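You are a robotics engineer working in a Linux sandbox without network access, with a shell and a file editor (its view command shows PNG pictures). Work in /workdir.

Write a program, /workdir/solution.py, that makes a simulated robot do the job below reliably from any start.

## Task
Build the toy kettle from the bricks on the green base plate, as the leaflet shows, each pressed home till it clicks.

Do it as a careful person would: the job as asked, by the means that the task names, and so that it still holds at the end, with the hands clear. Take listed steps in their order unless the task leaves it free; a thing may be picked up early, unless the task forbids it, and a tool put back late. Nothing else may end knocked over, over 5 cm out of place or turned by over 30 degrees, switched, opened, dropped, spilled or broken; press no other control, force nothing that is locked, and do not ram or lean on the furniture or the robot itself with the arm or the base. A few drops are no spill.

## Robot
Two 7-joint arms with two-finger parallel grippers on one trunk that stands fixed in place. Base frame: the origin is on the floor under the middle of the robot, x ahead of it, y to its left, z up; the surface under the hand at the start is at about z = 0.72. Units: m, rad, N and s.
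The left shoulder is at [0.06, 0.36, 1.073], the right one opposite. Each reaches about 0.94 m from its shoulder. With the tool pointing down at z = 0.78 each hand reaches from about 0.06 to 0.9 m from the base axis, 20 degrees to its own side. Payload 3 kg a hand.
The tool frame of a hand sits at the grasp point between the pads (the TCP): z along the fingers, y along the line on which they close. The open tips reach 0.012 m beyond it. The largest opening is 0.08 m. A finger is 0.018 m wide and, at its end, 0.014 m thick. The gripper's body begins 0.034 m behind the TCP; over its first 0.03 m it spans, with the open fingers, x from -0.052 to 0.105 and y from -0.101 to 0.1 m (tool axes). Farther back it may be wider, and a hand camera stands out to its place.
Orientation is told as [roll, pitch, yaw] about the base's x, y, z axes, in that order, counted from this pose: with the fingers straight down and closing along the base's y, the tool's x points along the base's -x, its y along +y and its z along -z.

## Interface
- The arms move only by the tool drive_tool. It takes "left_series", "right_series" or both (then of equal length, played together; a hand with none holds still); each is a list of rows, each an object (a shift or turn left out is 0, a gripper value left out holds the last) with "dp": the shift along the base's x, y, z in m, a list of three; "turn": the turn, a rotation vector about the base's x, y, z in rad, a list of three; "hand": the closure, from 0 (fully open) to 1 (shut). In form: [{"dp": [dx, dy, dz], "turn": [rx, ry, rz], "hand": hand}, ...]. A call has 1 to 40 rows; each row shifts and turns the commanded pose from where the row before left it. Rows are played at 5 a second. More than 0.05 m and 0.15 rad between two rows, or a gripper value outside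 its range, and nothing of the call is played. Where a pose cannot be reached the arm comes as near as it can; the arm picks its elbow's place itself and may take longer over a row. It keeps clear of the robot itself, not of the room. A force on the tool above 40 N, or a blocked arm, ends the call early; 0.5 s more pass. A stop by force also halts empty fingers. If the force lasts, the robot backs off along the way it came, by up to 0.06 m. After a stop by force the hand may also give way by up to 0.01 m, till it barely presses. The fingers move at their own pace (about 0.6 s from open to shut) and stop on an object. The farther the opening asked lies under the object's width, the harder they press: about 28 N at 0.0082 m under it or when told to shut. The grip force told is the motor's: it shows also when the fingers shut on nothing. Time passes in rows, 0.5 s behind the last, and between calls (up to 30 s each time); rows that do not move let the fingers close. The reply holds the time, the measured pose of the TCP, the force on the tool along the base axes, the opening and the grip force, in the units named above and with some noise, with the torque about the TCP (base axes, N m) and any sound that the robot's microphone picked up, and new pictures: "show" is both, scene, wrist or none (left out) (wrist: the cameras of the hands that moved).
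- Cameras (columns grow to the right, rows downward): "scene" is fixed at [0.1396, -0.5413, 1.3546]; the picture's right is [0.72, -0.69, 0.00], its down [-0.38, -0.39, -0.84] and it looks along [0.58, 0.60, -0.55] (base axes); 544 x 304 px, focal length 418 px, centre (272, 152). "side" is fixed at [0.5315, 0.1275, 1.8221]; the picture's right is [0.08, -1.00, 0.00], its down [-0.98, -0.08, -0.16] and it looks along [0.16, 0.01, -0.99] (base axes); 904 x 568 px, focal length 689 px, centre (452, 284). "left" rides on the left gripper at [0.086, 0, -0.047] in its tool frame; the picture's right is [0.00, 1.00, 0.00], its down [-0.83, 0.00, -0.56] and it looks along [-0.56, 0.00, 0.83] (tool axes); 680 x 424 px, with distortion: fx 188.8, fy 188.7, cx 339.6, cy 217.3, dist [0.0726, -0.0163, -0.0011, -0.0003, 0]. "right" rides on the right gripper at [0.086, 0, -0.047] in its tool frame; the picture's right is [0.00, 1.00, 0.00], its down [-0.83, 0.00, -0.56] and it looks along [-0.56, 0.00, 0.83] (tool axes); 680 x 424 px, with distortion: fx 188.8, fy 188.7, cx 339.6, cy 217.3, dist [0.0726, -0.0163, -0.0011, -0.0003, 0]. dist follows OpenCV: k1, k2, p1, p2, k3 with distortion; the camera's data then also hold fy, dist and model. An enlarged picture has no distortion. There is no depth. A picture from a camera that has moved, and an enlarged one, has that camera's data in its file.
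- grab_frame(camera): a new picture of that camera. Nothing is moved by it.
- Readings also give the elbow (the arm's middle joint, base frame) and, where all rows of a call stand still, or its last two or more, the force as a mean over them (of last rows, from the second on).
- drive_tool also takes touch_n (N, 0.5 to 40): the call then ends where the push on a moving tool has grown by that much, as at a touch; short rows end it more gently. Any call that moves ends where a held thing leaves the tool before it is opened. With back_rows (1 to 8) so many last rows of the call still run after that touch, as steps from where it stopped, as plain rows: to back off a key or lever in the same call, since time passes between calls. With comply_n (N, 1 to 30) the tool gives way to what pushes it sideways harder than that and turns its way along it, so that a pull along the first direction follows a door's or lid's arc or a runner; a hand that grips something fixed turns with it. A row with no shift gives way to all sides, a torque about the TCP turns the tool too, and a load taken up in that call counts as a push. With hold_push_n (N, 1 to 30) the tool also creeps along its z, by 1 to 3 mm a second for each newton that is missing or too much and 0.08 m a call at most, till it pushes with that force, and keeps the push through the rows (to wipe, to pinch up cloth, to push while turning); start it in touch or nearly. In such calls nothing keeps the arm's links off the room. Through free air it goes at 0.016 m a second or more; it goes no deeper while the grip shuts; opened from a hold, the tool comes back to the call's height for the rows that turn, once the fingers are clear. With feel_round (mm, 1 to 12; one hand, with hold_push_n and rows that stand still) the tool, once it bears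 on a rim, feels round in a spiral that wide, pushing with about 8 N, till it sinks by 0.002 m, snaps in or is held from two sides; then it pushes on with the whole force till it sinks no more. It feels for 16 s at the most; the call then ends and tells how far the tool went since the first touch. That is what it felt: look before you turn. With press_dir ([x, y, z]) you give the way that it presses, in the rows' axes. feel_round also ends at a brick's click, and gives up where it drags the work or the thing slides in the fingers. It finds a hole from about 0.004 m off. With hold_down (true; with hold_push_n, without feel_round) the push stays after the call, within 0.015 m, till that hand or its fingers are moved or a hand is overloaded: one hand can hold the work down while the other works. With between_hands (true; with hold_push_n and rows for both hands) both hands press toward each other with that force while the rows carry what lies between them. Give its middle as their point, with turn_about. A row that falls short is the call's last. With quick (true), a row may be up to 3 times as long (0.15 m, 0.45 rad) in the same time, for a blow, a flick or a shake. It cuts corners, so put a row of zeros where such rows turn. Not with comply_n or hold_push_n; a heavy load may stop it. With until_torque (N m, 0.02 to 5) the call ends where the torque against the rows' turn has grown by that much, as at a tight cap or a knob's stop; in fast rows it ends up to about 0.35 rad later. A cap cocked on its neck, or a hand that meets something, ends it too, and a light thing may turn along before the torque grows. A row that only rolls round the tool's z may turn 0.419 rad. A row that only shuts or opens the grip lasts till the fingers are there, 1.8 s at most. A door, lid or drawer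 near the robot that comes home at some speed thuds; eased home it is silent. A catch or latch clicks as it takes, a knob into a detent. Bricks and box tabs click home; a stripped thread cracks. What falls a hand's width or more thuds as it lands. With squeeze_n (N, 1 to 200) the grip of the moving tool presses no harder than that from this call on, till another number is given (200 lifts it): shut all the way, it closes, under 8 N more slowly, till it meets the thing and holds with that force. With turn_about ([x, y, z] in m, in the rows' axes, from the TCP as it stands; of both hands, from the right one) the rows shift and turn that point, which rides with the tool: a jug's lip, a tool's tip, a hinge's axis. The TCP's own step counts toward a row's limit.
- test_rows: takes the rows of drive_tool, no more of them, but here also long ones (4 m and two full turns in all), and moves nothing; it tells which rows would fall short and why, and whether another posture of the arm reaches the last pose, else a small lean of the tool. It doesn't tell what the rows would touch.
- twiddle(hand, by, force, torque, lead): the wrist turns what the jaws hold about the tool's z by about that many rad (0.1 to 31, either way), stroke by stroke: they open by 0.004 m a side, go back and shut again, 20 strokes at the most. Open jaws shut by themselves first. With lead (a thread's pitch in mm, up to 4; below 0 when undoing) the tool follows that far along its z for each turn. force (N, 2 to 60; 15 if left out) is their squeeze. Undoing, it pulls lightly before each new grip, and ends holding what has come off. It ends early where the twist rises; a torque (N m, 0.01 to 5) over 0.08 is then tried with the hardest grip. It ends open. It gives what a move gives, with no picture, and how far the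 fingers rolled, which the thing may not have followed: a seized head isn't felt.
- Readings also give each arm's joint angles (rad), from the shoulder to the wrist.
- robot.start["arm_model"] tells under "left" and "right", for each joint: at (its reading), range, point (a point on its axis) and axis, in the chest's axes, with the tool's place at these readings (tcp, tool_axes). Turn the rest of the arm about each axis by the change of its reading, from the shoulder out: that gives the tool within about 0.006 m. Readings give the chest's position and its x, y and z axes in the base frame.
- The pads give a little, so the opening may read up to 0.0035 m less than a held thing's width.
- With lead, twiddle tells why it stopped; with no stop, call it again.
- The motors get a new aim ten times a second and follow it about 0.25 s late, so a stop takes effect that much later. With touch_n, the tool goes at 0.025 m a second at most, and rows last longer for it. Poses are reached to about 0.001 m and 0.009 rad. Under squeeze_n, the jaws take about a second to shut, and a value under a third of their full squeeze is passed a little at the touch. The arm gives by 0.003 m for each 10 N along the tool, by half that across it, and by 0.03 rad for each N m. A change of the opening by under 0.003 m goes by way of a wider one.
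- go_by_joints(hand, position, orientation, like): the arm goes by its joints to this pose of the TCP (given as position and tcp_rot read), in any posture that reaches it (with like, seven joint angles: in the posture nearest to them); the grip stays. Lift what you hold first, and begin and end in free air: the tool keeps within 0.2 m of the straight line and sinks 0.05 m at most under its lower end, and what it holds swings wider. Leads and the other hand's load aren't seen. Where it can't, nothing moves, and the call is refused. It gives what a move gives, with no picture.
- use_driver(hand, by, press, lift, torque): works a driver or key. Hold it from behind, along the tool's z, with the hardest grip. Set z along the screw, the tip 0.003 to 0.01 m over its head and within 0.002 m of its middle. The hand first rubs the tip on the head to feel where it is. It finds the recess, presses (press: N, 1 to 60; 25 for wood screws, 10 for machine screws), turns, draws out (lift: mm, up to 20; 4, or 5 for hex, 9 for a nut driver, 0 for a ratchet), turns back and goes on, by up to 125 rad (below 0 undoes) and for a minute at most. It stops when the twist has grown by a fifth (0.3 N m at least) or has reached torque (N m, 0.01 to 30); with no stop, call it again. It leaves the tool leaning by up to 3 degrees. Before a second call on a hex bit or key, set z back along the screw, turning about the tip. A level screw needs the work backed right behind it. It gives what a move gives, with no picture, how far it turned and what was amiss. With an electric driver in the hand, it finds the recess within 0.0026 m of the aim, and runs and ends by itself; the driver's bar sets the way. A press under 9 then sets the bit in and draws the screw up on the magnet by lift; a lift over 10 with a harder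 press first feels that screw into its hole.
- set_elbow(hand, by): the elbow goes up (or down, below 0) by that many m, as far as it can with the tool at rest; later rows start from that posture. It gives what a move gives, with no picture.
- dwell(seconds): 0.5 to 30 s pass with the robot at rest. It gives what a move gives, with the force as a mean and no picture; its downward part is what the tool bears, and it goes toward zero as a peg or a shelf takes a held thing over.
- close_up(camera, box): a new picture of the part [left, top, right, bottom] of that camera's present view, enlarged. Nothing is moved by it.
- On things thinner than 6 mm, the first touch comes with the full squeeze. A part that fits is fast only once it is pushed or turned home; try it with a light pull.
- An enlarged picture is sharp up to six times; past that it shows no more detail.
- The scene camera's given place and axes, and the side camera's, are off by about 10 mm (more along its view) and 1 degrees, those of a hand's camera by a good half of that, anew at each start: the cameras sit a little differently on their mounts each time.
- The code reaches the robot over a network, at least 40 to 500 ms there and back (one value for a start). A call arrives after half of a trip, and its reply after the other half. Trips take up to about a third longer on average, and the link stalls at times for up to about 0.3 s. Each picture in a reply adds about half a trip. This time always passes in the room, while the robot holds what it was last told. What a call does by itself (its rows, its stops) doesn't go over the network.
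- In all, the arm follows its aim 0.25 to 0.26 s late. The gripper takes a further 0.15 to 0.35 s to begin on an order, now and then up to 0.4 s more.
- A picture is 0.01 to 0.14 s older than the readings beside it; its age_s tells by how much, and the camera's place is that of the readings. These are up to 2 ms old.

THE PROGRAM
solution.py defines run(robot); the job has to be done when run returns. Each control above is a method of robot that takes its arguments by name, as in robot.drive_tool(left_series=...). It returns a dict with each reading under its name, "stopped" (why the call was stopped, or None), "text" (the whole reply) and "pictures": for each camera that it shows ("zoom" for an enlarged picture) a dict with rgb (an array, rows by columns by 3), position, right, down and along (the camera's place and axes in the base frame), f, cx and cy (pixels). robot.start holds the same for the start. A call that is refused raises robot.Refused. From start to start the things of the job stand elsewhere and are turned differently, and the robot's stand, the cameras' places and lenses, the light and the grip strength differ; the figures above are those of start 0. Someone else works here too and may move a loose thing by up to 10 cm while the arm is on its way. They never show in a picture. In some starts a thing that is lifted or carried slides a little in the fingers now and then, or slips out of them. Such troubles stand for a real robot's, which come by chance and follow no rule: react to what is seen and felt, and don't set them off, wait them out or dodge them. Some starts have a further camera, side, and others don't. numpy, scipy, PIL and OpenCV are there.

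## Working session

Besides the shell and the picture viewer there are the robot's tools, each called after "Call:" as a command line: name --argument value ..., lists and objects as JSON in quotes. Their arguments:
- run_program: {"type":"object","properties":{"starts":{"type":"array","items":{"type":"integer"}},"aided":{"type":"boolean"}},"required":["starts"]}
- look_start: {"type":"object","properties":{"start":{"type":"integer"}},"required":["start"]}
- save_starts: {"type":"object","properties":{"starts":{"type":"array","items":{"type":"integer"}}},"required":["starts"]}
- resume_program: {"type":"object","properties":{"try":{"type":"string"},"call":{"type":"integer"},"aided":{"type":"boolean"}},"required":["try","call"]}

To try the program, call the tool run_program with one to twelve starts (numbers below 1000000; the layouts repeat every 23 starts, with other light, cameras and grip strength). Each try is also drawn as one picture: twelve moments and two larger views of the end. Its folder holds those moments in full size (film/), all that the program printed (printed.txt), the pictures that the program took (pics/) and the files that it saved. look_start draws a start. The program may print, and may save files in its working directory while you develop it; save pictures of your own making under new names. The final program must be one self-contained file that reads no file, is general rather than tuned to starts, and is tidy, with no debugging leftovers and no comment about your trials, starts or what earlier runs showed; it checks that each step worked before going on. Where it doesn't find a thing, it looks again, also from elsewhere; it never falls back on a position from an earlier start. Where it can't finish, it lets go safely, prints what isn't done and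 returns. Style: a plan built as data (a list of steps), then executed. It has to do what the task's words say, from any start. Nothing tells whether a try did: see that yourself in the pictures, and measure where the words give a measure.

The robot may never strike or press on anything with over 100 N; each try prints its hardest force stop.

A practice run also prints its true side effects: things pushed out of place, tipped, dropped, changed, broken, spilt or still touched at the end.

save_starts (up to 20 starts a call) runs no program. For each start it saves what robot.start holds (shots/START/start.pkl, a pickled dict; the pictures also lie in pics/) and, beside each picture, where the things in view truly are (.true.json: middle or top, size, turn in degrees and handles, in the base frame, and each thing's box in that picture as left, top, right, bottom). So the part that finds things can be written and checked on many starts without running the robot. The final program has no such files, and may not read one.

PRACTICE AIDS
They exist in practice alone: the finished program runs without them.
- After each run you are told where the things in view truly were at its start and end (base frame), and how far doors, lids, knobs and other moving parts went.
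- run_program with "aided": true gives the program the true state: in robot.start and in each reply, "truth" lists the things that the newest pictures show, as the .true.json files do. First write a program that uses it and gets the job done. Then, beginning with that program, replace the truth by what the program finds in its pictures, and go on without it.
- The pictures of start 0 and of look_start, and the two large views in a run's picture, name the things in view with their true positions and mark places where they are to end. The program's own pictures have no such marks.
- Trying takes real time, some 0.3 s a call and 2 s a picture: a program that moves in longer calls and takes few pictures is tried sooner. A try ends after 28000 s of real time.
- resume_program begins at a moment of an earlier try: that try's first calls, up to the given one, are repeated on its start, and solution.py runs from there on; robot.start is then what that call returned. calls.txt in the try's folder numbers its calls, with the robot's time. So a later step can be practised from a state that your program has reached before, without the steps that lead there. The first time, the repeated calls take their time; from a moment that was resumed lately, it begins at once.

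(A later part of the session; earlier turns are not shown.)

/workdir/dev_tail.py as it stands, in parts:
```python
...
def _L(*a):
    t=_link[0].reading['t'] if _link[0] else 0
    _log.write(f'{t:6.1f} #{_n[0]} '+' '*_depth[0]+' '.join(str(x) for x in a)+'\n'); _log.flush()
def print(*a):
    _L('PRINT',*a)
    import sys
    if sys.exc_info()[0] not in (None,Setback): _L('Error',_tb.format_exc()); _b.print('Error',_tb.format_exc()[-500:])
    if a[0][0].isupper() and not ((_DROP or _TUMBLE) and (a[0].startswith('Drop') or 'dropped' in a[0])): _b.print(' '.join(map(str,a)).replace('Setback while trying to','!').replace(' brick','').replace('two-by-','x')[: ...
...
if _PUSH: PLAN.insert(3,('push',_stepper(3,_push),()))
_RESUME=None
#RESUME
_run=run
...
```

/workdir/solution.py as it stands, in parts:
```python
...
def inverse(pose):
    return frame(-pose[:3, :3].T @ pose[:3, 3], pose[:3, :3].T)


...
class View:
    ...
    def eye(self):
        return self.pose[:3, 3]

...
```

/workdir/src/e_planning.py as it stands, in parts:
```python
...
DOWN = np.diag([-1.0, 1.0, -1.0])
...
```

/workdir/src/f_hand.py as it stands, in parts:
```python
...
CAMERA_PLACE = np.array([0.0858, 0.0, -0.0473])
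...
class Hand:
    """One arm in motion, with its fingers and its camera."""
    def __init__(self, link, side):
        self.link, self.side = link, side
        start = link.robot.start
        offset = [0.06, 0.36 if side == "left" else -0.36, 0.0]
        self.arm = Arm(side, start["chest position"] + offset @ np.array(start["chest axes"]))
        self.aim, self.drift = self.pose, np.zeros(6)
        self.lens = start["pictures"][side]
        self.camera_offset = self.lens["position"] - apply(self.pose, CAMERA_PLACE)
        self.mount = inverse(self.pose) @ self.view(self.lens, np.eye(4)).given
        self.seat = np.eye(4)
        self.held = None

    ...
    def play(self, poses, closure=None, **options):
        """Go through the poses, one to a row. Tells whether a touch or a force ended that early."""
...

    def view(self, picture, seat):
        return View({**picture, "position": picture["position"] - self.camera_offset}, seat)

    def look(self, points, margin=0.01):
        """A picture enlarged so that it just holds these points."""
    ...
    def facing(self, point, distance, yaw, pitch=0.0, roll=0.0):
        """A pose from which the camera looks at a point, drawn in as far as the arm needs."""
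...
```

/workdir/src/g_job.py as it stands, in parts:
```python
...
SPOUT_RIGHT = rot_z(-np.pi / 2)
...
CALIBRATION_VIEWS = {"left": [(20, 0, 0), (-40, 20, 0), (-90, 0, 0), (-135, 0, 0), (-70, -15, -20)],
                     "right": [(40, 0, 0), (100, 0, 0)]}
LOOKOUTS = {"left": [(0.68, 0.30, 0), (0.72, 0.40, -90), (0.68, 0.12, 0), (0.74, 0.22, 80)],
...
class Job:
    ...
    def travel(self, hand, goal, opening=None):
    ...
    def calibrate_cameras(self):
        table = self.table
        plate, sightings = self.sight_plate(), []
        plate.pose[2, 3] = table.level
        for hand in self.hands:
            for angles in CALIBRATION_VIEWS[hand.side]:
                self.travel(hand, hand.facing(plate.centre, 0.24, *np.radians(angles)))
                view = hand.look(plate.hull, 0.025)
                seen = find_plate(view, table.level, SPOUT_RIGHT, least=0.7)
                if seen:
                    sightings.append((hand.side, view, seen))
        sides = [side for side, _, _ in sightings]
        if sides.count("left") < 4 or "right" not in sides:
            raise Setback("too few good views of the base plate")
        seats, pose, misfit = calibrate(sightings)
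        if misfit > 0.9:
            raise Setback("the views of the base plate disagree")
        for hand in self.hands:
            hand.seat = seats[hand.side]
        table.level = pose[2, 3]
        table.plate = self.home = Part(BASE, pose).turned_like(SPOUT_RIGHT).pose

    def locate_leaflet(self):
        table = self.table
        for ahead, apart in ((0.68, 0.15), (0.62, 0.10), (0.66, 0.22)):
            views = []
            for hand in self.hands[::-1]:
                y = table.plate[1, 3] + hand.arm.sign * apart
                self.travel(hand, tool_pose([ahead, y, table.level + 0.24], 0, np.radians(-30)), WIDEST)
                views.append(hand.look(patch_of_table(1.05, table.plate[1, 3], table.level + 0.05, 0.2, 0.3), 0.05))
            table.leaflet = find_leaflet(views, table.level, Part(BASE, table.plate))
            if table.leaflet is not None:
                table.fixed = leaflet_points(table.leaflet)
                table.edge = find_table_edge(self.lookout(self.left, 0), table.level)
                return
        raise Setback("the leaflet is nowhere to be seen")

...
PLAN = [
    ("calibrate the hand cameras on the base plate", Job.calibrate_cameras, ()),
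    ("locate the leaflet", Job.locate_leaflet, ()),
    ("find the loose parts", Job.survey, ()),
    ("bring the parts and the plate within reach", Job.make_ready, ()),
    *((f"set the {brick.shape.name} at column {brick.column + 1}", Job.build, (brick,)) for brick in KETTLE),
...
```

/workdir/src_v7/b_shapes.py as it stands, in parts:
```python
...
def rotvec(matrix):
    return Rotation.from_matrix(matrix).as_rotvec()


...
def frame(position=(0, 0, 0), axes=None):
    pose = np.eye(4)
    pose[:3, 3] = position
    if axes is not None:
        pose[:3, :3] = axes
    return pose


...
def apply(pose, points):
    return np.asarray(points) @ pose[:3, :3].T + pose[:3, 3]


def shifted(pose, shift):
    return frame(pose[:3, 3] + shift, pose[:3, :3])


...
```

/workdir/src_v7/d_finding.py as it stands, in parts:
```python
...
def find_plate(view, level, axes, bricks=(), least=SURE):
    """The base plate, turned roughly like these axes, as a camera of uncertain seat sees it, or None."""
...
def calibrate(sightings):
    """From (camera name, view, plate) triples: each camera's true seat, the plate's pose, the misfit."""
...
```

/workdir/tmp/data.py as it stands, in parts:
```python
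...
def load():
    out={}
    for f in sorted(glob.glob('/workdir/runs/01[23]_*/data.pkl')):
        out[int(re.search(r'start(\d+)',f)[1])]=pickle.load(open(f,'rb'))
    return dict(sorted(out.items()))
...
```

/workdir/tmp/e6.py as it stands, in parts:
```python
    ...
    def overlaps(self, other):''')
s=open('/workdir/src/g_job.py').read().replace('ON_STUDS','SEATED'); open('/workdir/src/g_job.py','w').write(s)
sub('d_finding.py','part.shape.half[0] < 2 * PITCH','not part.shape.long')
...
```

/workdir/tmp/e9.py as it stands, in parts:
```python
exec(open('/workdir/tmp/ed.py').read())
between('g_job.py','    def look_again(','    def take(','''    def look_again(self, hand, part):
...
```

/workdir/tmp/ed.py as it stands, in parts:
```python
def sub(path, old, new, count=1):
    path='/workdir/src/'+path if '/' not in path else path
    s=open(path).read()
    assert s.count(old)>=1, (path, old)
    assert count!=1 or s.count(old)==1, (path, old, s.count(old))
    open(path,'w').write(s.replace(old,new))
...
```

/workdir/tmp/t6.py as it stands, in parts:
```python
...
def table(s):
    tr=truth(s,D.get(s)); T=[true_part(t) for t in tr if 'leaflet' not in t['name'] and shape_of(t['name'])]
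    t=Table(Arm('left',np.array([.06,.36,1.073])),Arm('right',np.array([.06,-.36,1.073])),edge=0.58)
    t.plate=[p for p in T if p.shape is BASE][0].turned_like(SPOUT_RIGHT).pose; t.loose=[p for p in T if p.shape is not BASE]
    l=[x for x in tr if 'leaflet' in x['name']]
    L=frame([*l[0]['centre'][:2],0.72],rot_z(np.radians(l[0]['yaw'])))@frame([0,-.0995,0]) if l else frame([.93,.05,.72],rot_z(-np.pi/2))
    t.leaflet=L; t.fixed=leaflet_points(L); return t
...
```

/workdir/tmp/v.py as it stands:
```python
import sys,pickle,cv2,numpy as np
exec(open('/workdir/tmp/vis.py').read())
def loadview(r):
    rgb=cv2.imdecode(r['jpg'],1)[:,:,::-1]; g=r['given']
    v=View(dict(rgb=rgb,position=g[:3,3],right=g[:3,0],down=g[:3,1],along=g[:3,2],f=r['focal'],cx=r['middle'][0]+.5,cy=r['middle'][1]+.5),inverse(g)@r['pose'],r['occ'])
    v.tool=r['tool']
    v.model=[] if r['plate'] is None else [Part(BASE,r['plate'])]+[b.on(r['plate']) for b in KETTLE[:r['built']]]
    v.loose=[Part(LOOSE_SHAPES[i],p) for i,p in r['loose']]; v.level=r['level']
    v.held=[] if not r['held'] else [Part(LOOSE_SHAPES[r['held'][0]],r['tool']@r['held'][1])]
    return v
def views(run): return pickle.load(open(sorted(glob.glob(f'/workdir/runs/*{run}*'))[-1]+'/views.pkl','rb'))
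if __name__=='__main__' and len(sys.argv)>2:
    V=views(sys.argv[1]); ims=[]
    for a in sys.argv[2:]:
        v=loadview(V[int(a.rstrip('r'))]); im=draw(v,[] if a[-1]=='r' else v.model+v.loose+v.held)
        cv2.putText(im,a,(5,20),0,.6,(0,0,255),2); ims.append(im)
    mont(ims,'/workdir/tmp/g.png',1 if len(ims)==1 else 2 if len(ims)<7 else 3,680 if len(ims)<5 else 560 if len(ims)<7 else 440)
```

```bash
cd /workdir && ls runs/036_start11 runs/036_start11/pics | head -40; head -12 runs/036_start11/calls.txt | cut -c1-200; cat runs/036_start11/pics/000_right.json; ls runs/036_start11/pics/*zoom.json | head -1 | xargs cat; python - <<'E'
exec(open('/workdir/tmp/v.py').read().split("if __name__")[0])
np.set_printoptions(suppress=True,precision=2,linewidth=200)
for s in range(28):
    S=pickle.load(open(f'/workdir/shots/{s}/start.pkl','rb')); o=[]
    for side in ('left','right'):
        T=frame(S[side+'_position'],Rotation.from_euler('xyz',S[side+'_tcp_rot']).as_matrix()@DOWN); L=S['pictures'][side]
        o.append((L['position']-apply(T,CAMERA_PLACE))*1e3)
        Rc=np.column_stack([L[k] for k in ("right","down","along")]); M=T[:3,:3].T@Rc
        o.append(np.degrees(rotvec(Rotation.from_matrix(M@np.array([[0,1,0],[-.83,0,-.56],[-.56,0,.83]])).as_matrix())))
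    print(s,*o,S['right_tcp_rot'])
E
```

```text
runs/036_start11:
calls.txt
film
film.png
log.txt
pics
printed.txt
solution.py
states.pkl
views.pkl

runs/036_start11/pics:
000_left.json
000_left.png
000_right.json
000_right.png
000_scene.json
000_scene.png
000_side.json
000_side.png
004_zoom.json
004_zoom.png
009_zoom.json
009_zoom.png
011_zoom.json
011_zoom.png
014_zoom.json
014_zoom.png
016_zoom.json
016_zoom.png
019_zoom.json
019_zoom.png
026_zoom.json
026_zoom.png
028_zoom.json
028_zoom.png
034_zoom.json
034_zoom.png
037_zoom.json
037_zoom.png
1 3.1 s drive_tool
2 5.5 s drive_tool
3 5.6 s close_up
4 7.2 s drive_tool
5 9.2 s go_by_joints
6 11.6 s drive_tool
7 11.7 s close_up
8 15.9 s drive_tool
9 16.1 s close_up
10 19.8 s drive_tool
11 19.9 s close_up
12 22.9 s drive_tool
{"position": [0.4494, -0.0421, 1.0298], "right": [0.0001, 1.0, -0.0015], "down": [0.8264, 0.0007, 0.5631], "along": [0.5631, -0.0013, -0.8264], "f": 188.8, "cx": 339.6, "cy": 217.3, "fy": 188.7, "dist": [0.0726, -0.0163, -0.0011, -0.0003, 0], "model": "radial", "age_s": 0.031}{"position": [0.5943, 0.3002, 1.0176], "right": [0.0007, 1.0, -0.0019], "down": [0.8264, 0.0006, 0.5631], "along": [0.5631, -0.0019, -0.8264], "f": 286.6, "cx": 337.7, "cy": 296.3, "age_s": 0.038}0 [1.1 0.4 0.3] [ 0.   -0.2  -0.02] [-0.5  0.7  0.6] [ 0.01 -0.22 -0.03] [0.0, 0.0, 0.0]
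1 [-0.3  0.9  0.3] [ 0.1  -0.25  0.05] [-0.7 -0.5  0.5] [ 0.12 -0.27  0.03] [0.0, 0.0, 0.0]
2 [0.7 0.1 0.3] [-0.01 -0.17 -0.05] [-0.4  0.3  0.5] [-0.01 -0.17 -0.02] [0.0, 0.0, 0.0]
3 [-0.2  0.9  0.1] [-0.01 -0.25 -0.04] [-0.5 -0.3  0.6] [-0.01 -0.28 -0.02] [0.0, 0.0, 0.0]
4 [-0.9 -0.6  0.4] [-0.06 -0.22  0.05] [ 0.5 -0.6  0.4] [-0.04 -0.22  0.04] [0.0, 0.0, 0.0]
5 [-0.2  1.   0.3] [ 0.05 -0.24  0.03] [-0.5 -0.2  0.7] [ 0.05 -0.25  0.05] [0.0, 0.0, 0.0]
6 [ 0.7 -0.7  0.4] [-0.01 -0.24 -0.06] [0.3 0.9 0.4] [ 0.   -0.25 -0.05] [0.0, 0.0, 0.0]
7 [-0.9  0.3  0.4] [ 0.02 -0.26  0.09] [-0.2 -0.9  0.6] [ 0.01 -0.28  0.07] [0.0, 0.0, 0.0]
8 [ 0.1 -0.9  0.2] [ 0.  -0.2  0.1] [0.4 0.3 0.4] [-0.   -0.21  0.1 ] [0.0, 0.0, 0.0]
9 [ 1.  -0.3  0.4] [-0.01 -0.15  0.02] [0.  1.1 0.8] [-0.   -0.16  0.01] [0.0, 0.0, 0.0]
10 [ 0.9 -0.7  0.6] [ 0.07 -0.16 -0.01] [0.2 0.5 0.4] [ 0.1  -0.19  0.  ] [0.0, 0.0, 0.0]
11 [0.7 0.8 0.4] [ 0.08 -0.24  0.01] [-2.9  0.  -1.2] [ 0.09 -0.26  0.01] [0.0, 0.0, 0.0]
12 [-0.4  1.1  0.4] [ 0.02 -0.1   0.02] [-0.3 -0.7  0.2] [ 0.04 -0.17  0.04] [0.0, 0.0, 0.0]
13 [-0.45  0.    0.19] [-0.02 -0.19 -0.05] [ 0.3 -0.7  0.7] [-0.03 -0.23 -0.04] [0.0, 0.0, 0.0]
14 [-0.6 -0.5  0.5] [-0.04 -0.27 -0.03] [ 0.6 -0.2  0.3] [-0.05 -0.27 -0.03] [0.0, 0.0, 0.0]
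15 [-0.7 -0.3  0.2] [ 0.08 -0.13 -0.06] [ 0.4 -0.3  0.3] [ 0.08 -0.14 -0.08] [0.0, 0.0, 0.0]
16 [0.9 0.9 0.4] [-0.08 -0.18 -0.04] [-0.85  0.4   0.41] [-0.05 -0.24 -0.06] [0.0, 0.001, 0.0]
17 [ 0.7 -0.8  0.4] [-0.   -0.24 -0.01] [-0.1  0.7  0.5] [-0.01 -0.24  0.  ] [0.0, 0.0, 0.0]
18 [1.3 0.  0.5] [ 0.05 -0.25 -0.02] [-0.7  0.7  0.5] [ 0.06 -0.29 -0.01] [0.0, 0.0, 0.0]
19 [ 0.5 -0.4  0.2] [ 0.05 -0.33 -0.1 ] [-0.1  0.6  0.4] [ 0.04 -0.32 -0.09] [0.0, 0.0, 0.0]
20 [-1.3  0.6  0.5] [ 0.05 -0.3  -0.04] [ 0.1 -1.1  0.4] [ 0.03 -0.3  -0.05] [0.0, 0.0, 0.0]
21 [-1.   0.6  0.2] [-0.07 -0.23 -0.05] [-0.01 -0.9   0.77] [-0.02 -0.18 -0.06] [0.0, -0.002, 0.0]
22 [-0.8  0.1  0.1] [ 0.05 -0.26 -0.03] [ 0.4 -0.8  0.3] [ 0.06 -0.27 -0.04] [0.0, 0.0, 0.0]
23 [-0.6  0.1  0.1] [ 0.09 -0.22  0.02] [ 0.2 -0.4  0.6] [ 0.08 -0.24  0.02] [0.0, 0.0, 0.0]
24 [ 0.9 -0.2  0.5] [ 0.05 -0.2  -0.05] [-0.4  0.6  0.5] [ 0.03 -0.18 -0.05] [0.0, 0.0, 0.0]
25 [-1.   0.3  0.4] [ 0.06 -0.18 -0.05] [ 0.  -0.9  0.4] [ 0.06 -0.18 -0.06] [0.0, 0.0, 0.0]
26 [-0.5 -0.5  0.2] [ 0.07 -0.11  0.01] [ 0.5 -0.3  0.5] [ 0.06 -0.14  0.01] [0.0, 0.0, 0.0]
27 [ 0.5 -0.6  0.4] [-0.05 -0.26 -0.03] [0.3 0.6 0.3] [-0.04 -0.27 -0.05] [0.0, 0.0, 0.0]
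```

```bash
cd /workdir && cat > tmp/t58.py <<'E'
exec(open('/workdir/tmp/v.py').read().split("if __name__")[0])
from multiprocessing import Pool
np.set_printoptions(suppress=True,precision=2,linewidth=200)
def one(d):
    V=pickle.load(open(d+'/views.pkl','rb')); st=pickle.load(open(d+'/states.pkl','rb')); st=st[min(st)]; out=[]
    for back in (0,1):
        S=[]
        for r in V[1:8]:
            v=loadview(r); v.given=shifted(v.given,back*st[r['side']]['camera_offset']); v.pose=v.given; seen=find_plate(v,0.72,SPOUT_RIGHT,least=0.7)
            if seen: S.append((r['side'],v,seen))
        seats,pose,m=calibrate(S); out+=[round(m,2),pose[:3,3]*1e3]
    return d[14:],*out
D=[d for d in sorted(glob.glob('/workdir/runs/03[346]*'))+['/workdir/runs/026_start56','/workdir/runs/030_start91'] if glob.glob(d+'/views.pkl')]
with Pool(4) as p:
    for r in p.imap(one,D): print(*r,flush=True)
E
nproc; timeout 550 python tmp/t58.py
```

```text
2
033_start110 0.62 [745.91 113.52 720.22] 1.13 [746.53 112.62 720.18]
033_start120 0.43 [817.56  96.98 719.9 ] 0.75 [817.14  98.08 720.44]
034_start123 0.49 [770.11  49.03 719.62] 1.06 [770.44  50.   719.77]
034_start124 0.51 [751.53  67.98 719.24] 0.57 [752.    68.3  719.19]
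034_start125 0.48 [797.21  80.3  719.34] 0.62 [798.07  80.69 719.73]
034_start126 0.42 [781.58  86.37 719.75] 0.78 [781.81  87.47 719.81]
034_start127 0.38 [819.2 112.3 719.7] 0.59 [820.01 111.98 720.2 ]
034_start128 0.6 [759.74  98.37 719.82] 0.88 [759.94  97.59 720.03]
034_start129 0.41 [755.64 112.11 719.97] 0.48 [754.91 112.34 720.36]
034_start130 0.45 [779.67  88.4  719.45] 0.58 [779.02  88.8  719.61]
034_start131 0.4 [768.51  77.43 719.4 ] 0.62 [768.57  76.75 719.95]
034_start132 0.45 [770.19  97.85 719.06] 0.8 [769.33  98.23 719.49]
034_start133 0.5 [745.64 113.67 719.9 ] 0.72 [745.9  113.01 720.05]
034_start134 0.43 [777.48  89.67 719.61] 0.85 [777.34  88.81 719.94]
036_start1 0.43 [748.29  80.22 719.76] 0.82 [747.92  80.93 719.9 ]
036_start11 1.3 [781.87  86.16 720.16] 0.73 [782.36  86.76 720.4 ]
036_start15 0.46 [779.74  88.24 720.  ] 0.6 [779.15  87.98 720.24]
036_start18 0.54 [746.05 114.12 719.98] 0.6 [747.13 113.89 719.97]
036_start19 0.5 [777.86  89.77 720.63] 0.57 [778.31  89.43 720.79]
036_start22 0.43 [753.62  95.7  720.41] 0.6 [752.91  95.74 720.72]
036_start5 0.43 [817.95  96.88 719.67] 0.67 [817.71  97.8  719.95]
036_start6 0.43 [808.47 104.55 720.11] 0.74 [809.15 103.89 720.58]
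026_start56 0.88 [798.03  79.85 720.17] 0.55 [797.26  79.51 720.69]
030_start91 0.58 [753.06  95.92 719.51] 0.94 [753.57  97.02 719.9 ]
```

```bash
cd /workdir && cp -r src src_v8pre && python - <<'E'
exec(open('tmp/ed.py').read())
sub('src/f_hand.py','''        self.camera_offset = self.lens["position"] - apply(self.pose, CAMERA_PLACE)
        self.mount = inverse(self.pose) @ self.view(self.lens, np.eye(4)).given
        self.seat = np.eye(4)
''','''        self.camera_places = [(self.pose, self.lens["position"])]
        self.camera_offset = self.lens["position"] - apply(self.pose, CAMERA_PLACE)
        self.mount = inverse(self.pose) @ self.view(self.lens, np.eye(4)).given
        self.seat = np.eye(4)
''')
sub('src/f_hand.py','''    def view(self, picture, seat):
''','''    def note_camera_place(self):
        self.play([self.aim], show="wrist")
        self.camera_places.append((self.pose, self.link.reading["pictures"][self.side]["position"]))

    def gauge_camera(self):
        """Split the camera's noted places into its place on the tool and a constant offset in the room.

        Returns the shift that this gives to the views taken so far.
        """
        terms = [np.c_[pose[:3, :3], np.eye(3)] for pose, _ in self.camera_places] + [0.14 * np.eye(3, 6)]
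        errors = [given - apply(pose, CAMERA_PLACE) for pose, given in self.camera_places] + [np.zeros(3)]
        on_tool, offset = np.linalg.lstsq(np.vstack(terms), np.concatenate(errors), rcond=None)[0].reshape(2, 3)
        shift, self.camera_offset = self.camera_offset - offset, offset
        self.mount = frame(CAMERA_PLACE + on_tool, self.mount[:3, :3])
        return shift

    def view(self, picture, seat):
''')
sub('src/g_job.py','''            for angles in CALIBRATION_VIEWS[hand.side]:
                self.travel(hand, hand.facing(plate.centre, 0.24, *np.radians(angles)))
                view = hand.look(plate.hull, 0.025)
                seen = find_plate(view, table.level, SPOUT_RIGHT, least=0.7)
                if seen:
                    sightings.append((hand.side, view, seen))
''','''            views = []
            for angles in CALIBRATION_VIEWS[hand.side]:
                self.travel(hand, hand.facing(plate.centre, 0.24, *np.radians(angles)))
                hand.note_camera_place()
                views.append(hand.look(plate.hull, 0.025))
            shift = hand.gauge_camera()
            for view in views:
                view.given = view.pose = shifted(view.given, shift)
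                if seen := find_plate(view, table.level, SPOUT_RIGHT, least=0.7):
                    sightings.append((hand.side, view, seen))
''')
sub('src/g_job.py','''"right": [(40, 0, 0), (100, 0, 0)]}''','''"right": [(40, 0, 0), (70, -15, 0), (100, 0, 0)]}''')
E
cat >> dev_tail.py <<'E'
E
python - <<'E'
exec(open('/workdir/tmp/ed.py').read())
sub('/workdir/dev_tail.py',"_RESUME=None\n","""_gauge=Hand.gauge_camera
def _gauge2(self):
    r=_gauge(self); res=[(g-self.camera_offset-apply(p,self.mount[:3,3]))*1e3 for p,g in self.camera_places]
    _L('GAUGE',self.side,'m',(self.mount[:3,3]-CAMERA_PLACE)*1e3,'b',self.camera_offset*1e3,'res',np.abs(res).max()); return r
Hand.gauge_camera=_gauge2
_cal=calibrate
def calibrate(S):
    r=_cal(S); _L('CALIB',len(S),r[1][:3,3]*1e3,r[2]); return r
_ONLY=0
if _ONLY: del PLAN[_ONLY:]
_RESUME=None
""")
E
sed -i 's/^_ONLY=0/_ONLY=1/' dev_tail.py; ./build.sh; sed -i 's/^_ONLY=1/_ONLY=0/' dev_tail.py; grep -n "^_PUSH\|^_ONLY" solution.py
```

```text
2344:_PUSH=0
2371:_ONLY=1
```

Call:
run_program --starts '[11,56,91,110,128,5]'

```text
start 11: the program ran to its end; ended at 51 s after 32 calls; force stops 0; side effects: none; picture: runs/037_start11/film.png
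truly, at the start (base frame, m): green base plate middle [0.782, 0.086, 0.725], turned -70.0 degrees; red two-by-six brick middle [0.802, -0.246, 0.732], turned -91.0 degrees; red two-by-eight brick middle [0.735, 0.398, 0.732], turned -91.0 degrees; white two-by-two brick middle [0.848, -0.103, 0.732], turned 96.0 degrees; red two-by-two sloped brick middle [0.925, 0.392, 0.732], turned -59.0 degrees; red two-by-two sloped brick middle [0.801, 0.245, 0.732], turned 103.0 degrees; red two-by-two sloped brick middle [0.81, 0.404, 0.732], turned -112.0 degrees; yellow two-by-two building plate middle [0.696, -0.141, 0.725], turned -81.0 degrees; blue one-by-two brick middle [0.676, 0.348, 0.732], turned 120.0 degrees; blue one-by-two brick middle [0.657, 0.441, 0.732], turned 122.0 degrees; blue two-by-four arch brick middle [0.757, -0.09, 0.732], turned -105.0 degrees; yellow two-by-two building plate middle [0.727, 0.284, 0.725], turned 126.0 degrees
truly, at the end (base frame, m): green base plate middle [0.782, 0.086, 0.725], turned -70.0 degrees; red two-by-six brick middle [0.802, -0.246, 0.732], turned -91.0 degrees; red two-by-eight brick middle [0.735, 0.398, 0.732], turned -91.0 degrees; white two-by-two brick middle [0.848, -0.103, 0.732], turned 96.0 degrees; red two-by-two sloped brick middle [0.925, 0.392, 0.732], turned -59.0 degrees; red two-by-two sloped brick middle [0.801, 0.245, 0.732], turned 103.0 degrees; red two-by-two sloped brick middle [0.81, 0.404, 0.732], turned -112.0 degrees; yellow two-by-two building plate middle [0.696, -0.141, 0.725], turned -81.0 degrees; blue one-by-two brick middle [0.676, 0.348, 0.732], turned 120.0 degrees; blue one-by-two brick middle [0.657, 0.441, 0.732], turned 122.0 degrees; blue two-by-four arch brick middle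 [0.757, -0.09, 0.732], turned -105.0 degrees; yellow two-by-two building plate middle [0.727, 0.284, 0.725], turned 126.0 degrees; toy kettle leaflet middle [1.036, -0.012, 0.853], turned -76.0 degrees
The kettle is built.

start 56: the program ran to its end; ended at 50 s after 32 calls; force stops 0; side effects: none; picture: runs/037_start56/film.png
truly, at the start (base frame, m): green base plate middle [0.798, 0.08, 0.725], turned -59.0 degrees; red two-by-six brick middle [0.68, -0.256, 0.732], turned -63.0 degrees; red two-by-eight brick middle [0.757, 0.267, 0.732], turned -82.0 degrees; white two-by-two brick middle [0.782, -0.112, 0.732], turned 78.0 degrees; red two-by-two sloped brick middle [0.859, 0.461, 0.732], turned -85.0 degrees; red two-by-two sloped brick middle [0.845, 0.27, 0.732], turned 75.0 degrees; red two-by-two sloped brick middle [0.748, 0.411, 0.732], turned -98.0 degrees; yellow two-by-two building plate middle [0.731, -0.051, 0.725], turned -110.0 degrees; blue one-by-two brick middle [0.675, 0.387, 0.732], turned 59.0 degrees; blue one-by-two brick middle [0.763, 0.501, 0.732], turned 100.0 degrees; blue two-by-four arch brick middle [0.64, -0.036, 0.732], turned -107.0 degrees; yellow two-by-two building plate middle [0.674, 0.218, 0.725], turned 116.0 degrees
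truly, at the end (base frame, m): green base plate middle [0.798, 0.08, 0.725], turned -59.0 degrees; red two-by-six brick middle [0.68, -0.256, 0.732], turned -63.0 degrees; red two-by-eight brick middle [0.757, 0.267, 0.732], turned -82.0 degrees; white two-by-two brick middle [0.782, -0.112, 0.732], turned 78.0 degrees; red two-by-two sloped brick middle [0.859, 0.461, 0.732], turned -85.0 degrees; red two-by-two sloped brick middle [0.845, 0.27, 0.732], turned 75.0 degrees; red two-by-two sloped brick middle [0.748, 0.411, 0.732], turned -98.0 degrees; yellow two-by-two building plate middle [0.731, -0.051, 0.725], turned -110.0 degrees; blue one-by-two brick middle [0.675, 0.387, 0.732], turned 59.0 degrees; blue one-by-two brick middle [0.763, 0.501, 0.732], turned 100.0 degrees; blue two-by-four arch brick middle [0.64, -0.036, 0.732], turned -107.0 degrees; yellow two-by-two building plate middle [0.674, 0.218, 0.725], turned 116.0 degrees; toy kettle leaflet middle [1.039, 0.137, 0.853], turned -96.0 degrees
The kettle is built.

start 91: the program ran to its end; ended at 50 s after 34 calls; force stops 0; side effects: none; picture: runs/037_start91/film.png
truly, at the start (base frame, m): green base plate middle [0.754, 0.096, 0.725], turned -66.0 degrees; red two-by-six brick middle [0.766, -0.268, 0.732], turned -61.0 degrees; red two-by-eight brick middle [0.761, 0.369, 0.732], turned -90.0 degrees; white two-by-two brick middle [0.847, -0.11, 0.732], turned 69.0 degrees; red two-by-two sloped brick middle [0.934, 0.382, 0.732], turned -111.0 degrees; red two-by-two sloped brick middle [0.842, 0.241, 0.732], turned 97.0 degrees; red two-by-two sloped brick middle [0.844, 0.388, 0.732], turned -75.0 degrees; yellow two-by-two building plate middle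 [0.708, -0.157, 0.725], turned -68.0 degrees; blue one-by-two brick middle [0.626, 0.288, 0.732], turned 58.0 degrees; blue one-by-two brick middle [0.714, 0.486, 0.732], turned 65.0 degrees; blue two-by-four arch brick middle [0.746, -0.086, 0.732], turned -105.0 degrees; yellow two-by-two building plate middle [0.689, 0.316, 0.725], turned 77.0 degrees
truly, at the end (base frame, m): green base plate middle [0.754, 0.096, 0.725], turned -66.0 degrees; red two-by-six brick middle [0.766, -0.268, 0.732], turned -61.0 degrees; red two-by-eight brick middle [0.761, 0.369, 0.732], turned -90.0 degrees; white two-by-two brick middle [0.847, -0.11, 0.732], turned 69.0 degrees; red two-by-two sloped brick middle [0.934, 0.382, 0.732], turned -111.0 degrees; red two-by-two sloped brick middle [0.842, 0.241, 0.732], turned 97.0 degrees; red two-by-two sloped brick middle [0.844, 0.388, 0.732], turned -75.0 degrees; yellow two-by-two building plate middle [0.708, -0.157, 0.725], turned -68.0 degrees; blue one-by-two brick middle [0.626, 0.288, 0.732], turned 58.0 degrees; blue one-by-two brick middle [0.714, 0.486, 0.732], turned 65.0 degrees; blue two-by-four arch brick middle [0.746, -0.086, 0.732], turned -105.0 degrees; yellow two-by-two building plate middle [0.689, 0.316, 0.725], turned 77.0 degrees; toy kettle leaflet middle [1.116, -0.025, 0.853], turned -93.0 degrees
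The kettle is built.

start 110: the program ran to its end; ended at 51 s after 34 calls; force stops 0; side effects: none; picture: runs/037_start110/film.png
truly, at the start (base frame, m): green base plate middle [0.746, 0.114, 0.725], turned -92.0 degrees; red two-by-six brick middle [0.787, -0.251, 0.732], turned -57.0 degrees; red two-by-eight brick middle [0.768, 0.336, 0.732], turned -88.0 degrees; white two-by-two brick middle [0.786, -0.054, 0.732], turned 101.0 degrees; red two-by-two sloped brick middle [0.921, 0.403, 0.732], turned -77.0 degrees; red two-by-two sloped brick middle [0.867, 0.252, 0.732], turned 118.0 degrees; red two-by-two sloped brick middle [0.838, 0.319, 0.732], turned -72.0 degrees; yellow two-by-two building plate middle [0.743, -0.136, 0.725], turned -71.0 degrees; blue one-by-two brick middle [0.673, 0.371, 0.732], turned 103.0 degrees; blue one-by-two brick middle [0.702, 0.444, 0.732], turned 128.0 degrees; blue two-by-four arch brick middle [0.63, -0.087, 0.732], turned -72.0 degrees; yellow two-by-two building plate middle [0.654, 0.312, 0.725], turned 109.0 degrees
truly, at the end (base frame, m): green base plate middle [0.746, 0.114, 0.725], turned -92.0 degrees; red two-by-six brick middle [0.787, -0.251, 0.732], turned -57.0 degrees; red two-by-eight brick middle [0.768, 0.336, 0.732], turned -88.0 degrees; white two-by-two brick middle [0.786, -0.054, 0.732], turned 101.0 degrees; red two-by-two sloped brick middle [0.921, 0.403, 0.732], turned -77.0 degrees; red two-by-two sloped brick middle [0.867, 0.252, 0.732], turned 118.0 degrees; red two-by-two sloped brick middle [0.838, 0.319, 0.732], turned -72.0 degrees; yellow two-by-two building plate middle [0.743, -0.136, 0.725], turned -71.0 degrees; blue one-by-two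 brick middle [0.673, 0.371, 0.732], turned 103.0 degrees; blue one-by-two brick middle [0.702, 0.444, 0.732], turned 128.0 degrees; blue two-by-four arch brick middle [0.63, -0.087, 0.732], turned -72.0 degrees; yellow two-by-two building plate middle [0.654, 0.312, 0.725], turned 109.0 degrees; toy kettle leaflet middle [1.039, 0.136, 0.853], turned -89.0 degrees
The kettle is built.

start 128: the program ran to its end; ended at 53 s after 34 calls; force stops 0; side effects: none; picture: runs/037_start128/film.png
truly, at the start (base frame, m): green base plate middle [0.76, 0.098, 0.725], turned -108.0 degrees; red two-by-six brick middle [0.847, -0.264, 0.732], turned -95.0 degrees; red two-by-eight brick middle [0.751, 0.424, 0.732], turned -69.0 degrees; white two-by-two brick middle [0.853, -0.042, 0.732], turned 60.0 degrees; red two-by-two sloped brick middle [0.893, 0.35, 0.732], turned -52.0 degrees; red two-by-two sloped brick middle [0.756, 0.223, 0.732], turned 77.0 degrees; red two-by-two sloped brick middle [0.811, 0.268, 0.732], turned -73.0 degrees; yellow two-by-two building plate middle [0.639, -0.121, 0.725], turned -109.0 degrees; blue one-by-two brick middle [0.614, 0.363, 0.732], turned 92.0 degrees; blue one-by-two brick middle [0.641, 0.413, 0.732], turned 114.0 degrees; blue two-by-four arch brick middle [0.752, -0.104, 0.732], turned -99.0 degrees; yellow two-by-two building plate middle [0.715, 0.309, 0.725], turned 110.0 degrees
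truly, at the end (base frame, m): green base plate middle [0.76, 0.098, 0.725], turned -108.0 degrees; red two-by-six brick middle [0.847, -0.264, 0.732], turned -95.0 degrees; red two-by-eight brick middle [0.751, 0.424, 0.732], turned -69.0 degrees; white two-by-two brick middle [0.853, -0.042, 0.732], turned 60.0 degrees; red two-by-two sloped brick middle [0.893, 0.35, 0.732], turned -52.0 degrees; red two-by-two sloped brick middle [0.756, 0.223, 0.732], turned 77.0 degrees; red two-by-two sloped brick middle [0.811, 0.268, 0.732], turned -73.0 degrees; yellow two-by-two building plate middle [0.639, -0.121, 0.725], turned -109.0 degrees; blue one-by-two brick middle [0.614, 0.363, 0.732], turned 92.0 degrees; blue one-by-two brick middle [0.641, 0.413, 0.732], turned 114.0 degrees; blue two-by-four arch brick middle [0.752, -0.104, 0.732], turned -99.0 degrees; yellow two-by-two building plate middle [0.715, 0.309, 0.725], turned 110.0 degrees; toy kettle leaflet middle [1.051, -0.007, 0.853], turned -78.0 degrees
The kettle is built.

start 5: the program ran to its end; ended at 57 s after 32 calls; force stops 0; side effects: none; picture: runs/037_start5/film.png
truly, at the start (base frame, m): green base plate middle [0.818, 0.097, 0.725], turned -86.0 degrees; red two-by-six brick middle [0.671, -0.204, 0.732], turned -56.0 degrees; red two-by-eight brick middle [0.748, 0.36, 0.732], turned -76.0 degrees; white two-by-two brick middle [0.821, -0.144, 0.732], turned 102.0 degrees; red two-by-two sloped brick middle [0.927, 0.319, 0.732], turned -115.0 degrees; red two-by-two sloped brick middle [0.854, 0.297, 0.732], turned 109.0 degrees; red two-by-two sloped brick middle [0.845, 0.373, 0.732], turned -63.0 degrees; yellow two-by-two building plate middle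 [0.646, 0.004, 0.725], turned -105.0 degrees; blue one-by-two brick middle [0.694, 0.345, 0.732], turned 93.0 degrees; blue one-by-two brick middle [0.715, 0.483, 0.732], turned 80.0 degrees; blue two-by-four arch brick middle [0.711, -0.017, 0.732], turned -73.0 degrees; yellow two-by-two building plate middle [0.671, 0.19, 0.725], turned 122.0 degrees
truly, at the end (base frame, m): green base plate middle [0.818, 0.097, 0.725], turned -86.0 degrees; red two-by-six brick middle [0.671, -0.204, 0.732], turned -56.0 degrees; red two-by-eight brick middle [0.748, 0.36, 0.732], turned -76.0 degrees; white two-by-two brick middle [0.821, -0.144, 0.732], turned 102.0 degrees; red two-by-two sloped brick middle [0.927, 0.319, 0.732], turned -115.0 degrees; red two-by-two sloped brick middle [0.854, 0.297, 0.732], turned 109.0 degrees; red two-by-two sloped brick middle [0.845, 0.373, 0.732], turned -63.0 degrees; yellow two-by-two building plate middle [0.646, 0.004, 0.725], turned -105.0 degrees; blue one-by-two brick middle [0.694, 0.345, 0.732], turned 93.0 degrees; blue one-by-two brick middle [0.715, 0.483, 0.732], turned 80.0 degrees; blue two-by-four arch brick middle [0.711, -0.017, 0.732], turned -73.0 degrees; yellow two-by-two building plate middle [0.671, 0.19, 0.725], turned 122.0 degrees; toy kettle leaflet middle [1.083, 0.021, 0.853], turned -105.0 degrees
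The kettle is built.
```

```bash
cd /workdir && grep -h -E "GAUGE|CALIB|Error|Setback" runs/037_*/log.txt | cut -c1-150; ls -d runs/037_*
```

```text
  29.3 #20  GAUGE left m [ 0.12 -0.08 -0.32] b [0.62 0.74 0.04] res 0.253085096070374
  50.6 #32  GAUGE right m [ 2.26 -0.08  0.93] b [-0.51  0.02 -0.03] res 0.2396292957758117
  50.6 #32  CALIB 8 [781.9   85.91 720.42] 0.5272080445178843
  29.8 #22  GAUGE left m [-0.06 -0.02 -0.19] b [ 0.69 -0.89  0.23] res 0.31772907740545975
  50.9 #34  GAUGE right m [ 1.1  -0.13 -0.26] b [ 0.1   0.95 -0.5 ] res 0.15776783658461024
  50.9 #34  CALIB 8 [745.9  113.39 720.02] 0.390536645213444
  31.6 #22  GAUGE left m [-0.04  0.16 -0.3 ] b [-0.04 -1.21  0.17] res 0.26996723791528066
  52.9 #34  GAUGE right m [ 0.04  0.08 -0.41] b [0.81 0.42 0.24] res 0.2499392082796481
  52.9 #34  CALIB 7 [760.    98.36 719.76] 0.7056523916766665
  32.5 #20  GAUGE left m [0.03 0.12 0.37] b [-0.12  0.95  0.63] res 0.202005550365425
  56.0 #32  GAUGE right m [0.12 0.14 0.13] b [-0.52 -0.48  0.65] res 0.256887379982803
  56.0 #32  CALIB 8 [817.9   97.07 719.57] 0.41881374580824376
  28.8 #20  GAUGE left m [ 0.05 -0.   -0.27] b [-0.67 -0.46 -0.02] res 0.25068195458333165
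  49.4 #32  GAUGE right m [ 2.01 -0.17  0.7 ] b [ 0.57 -0.1  -0.07] res 0.12219771282273584
  49.4 #32  CALIB 8 [797.7   79.88 720.46] 0.5724005490412251
  29.4 #22  GAUGE left m [ 0.02  0.01 -0.3 ] b [ 0.46  1.13 -0.01] res 0.3950925281538398
  49.6 #34  GAUGE right m [-1.26  0.07  1.32] b [-0.9  -0.33  0.44] res 0.24280539637000498
  49.6 #34  CALIB 8 [753.38  96.02 719.64] 0.5057164579436237
runs/037_start11
runs/037_start110
runs/037_start128
runs/037_start5
runs/037_start56
runs/037_start91
```

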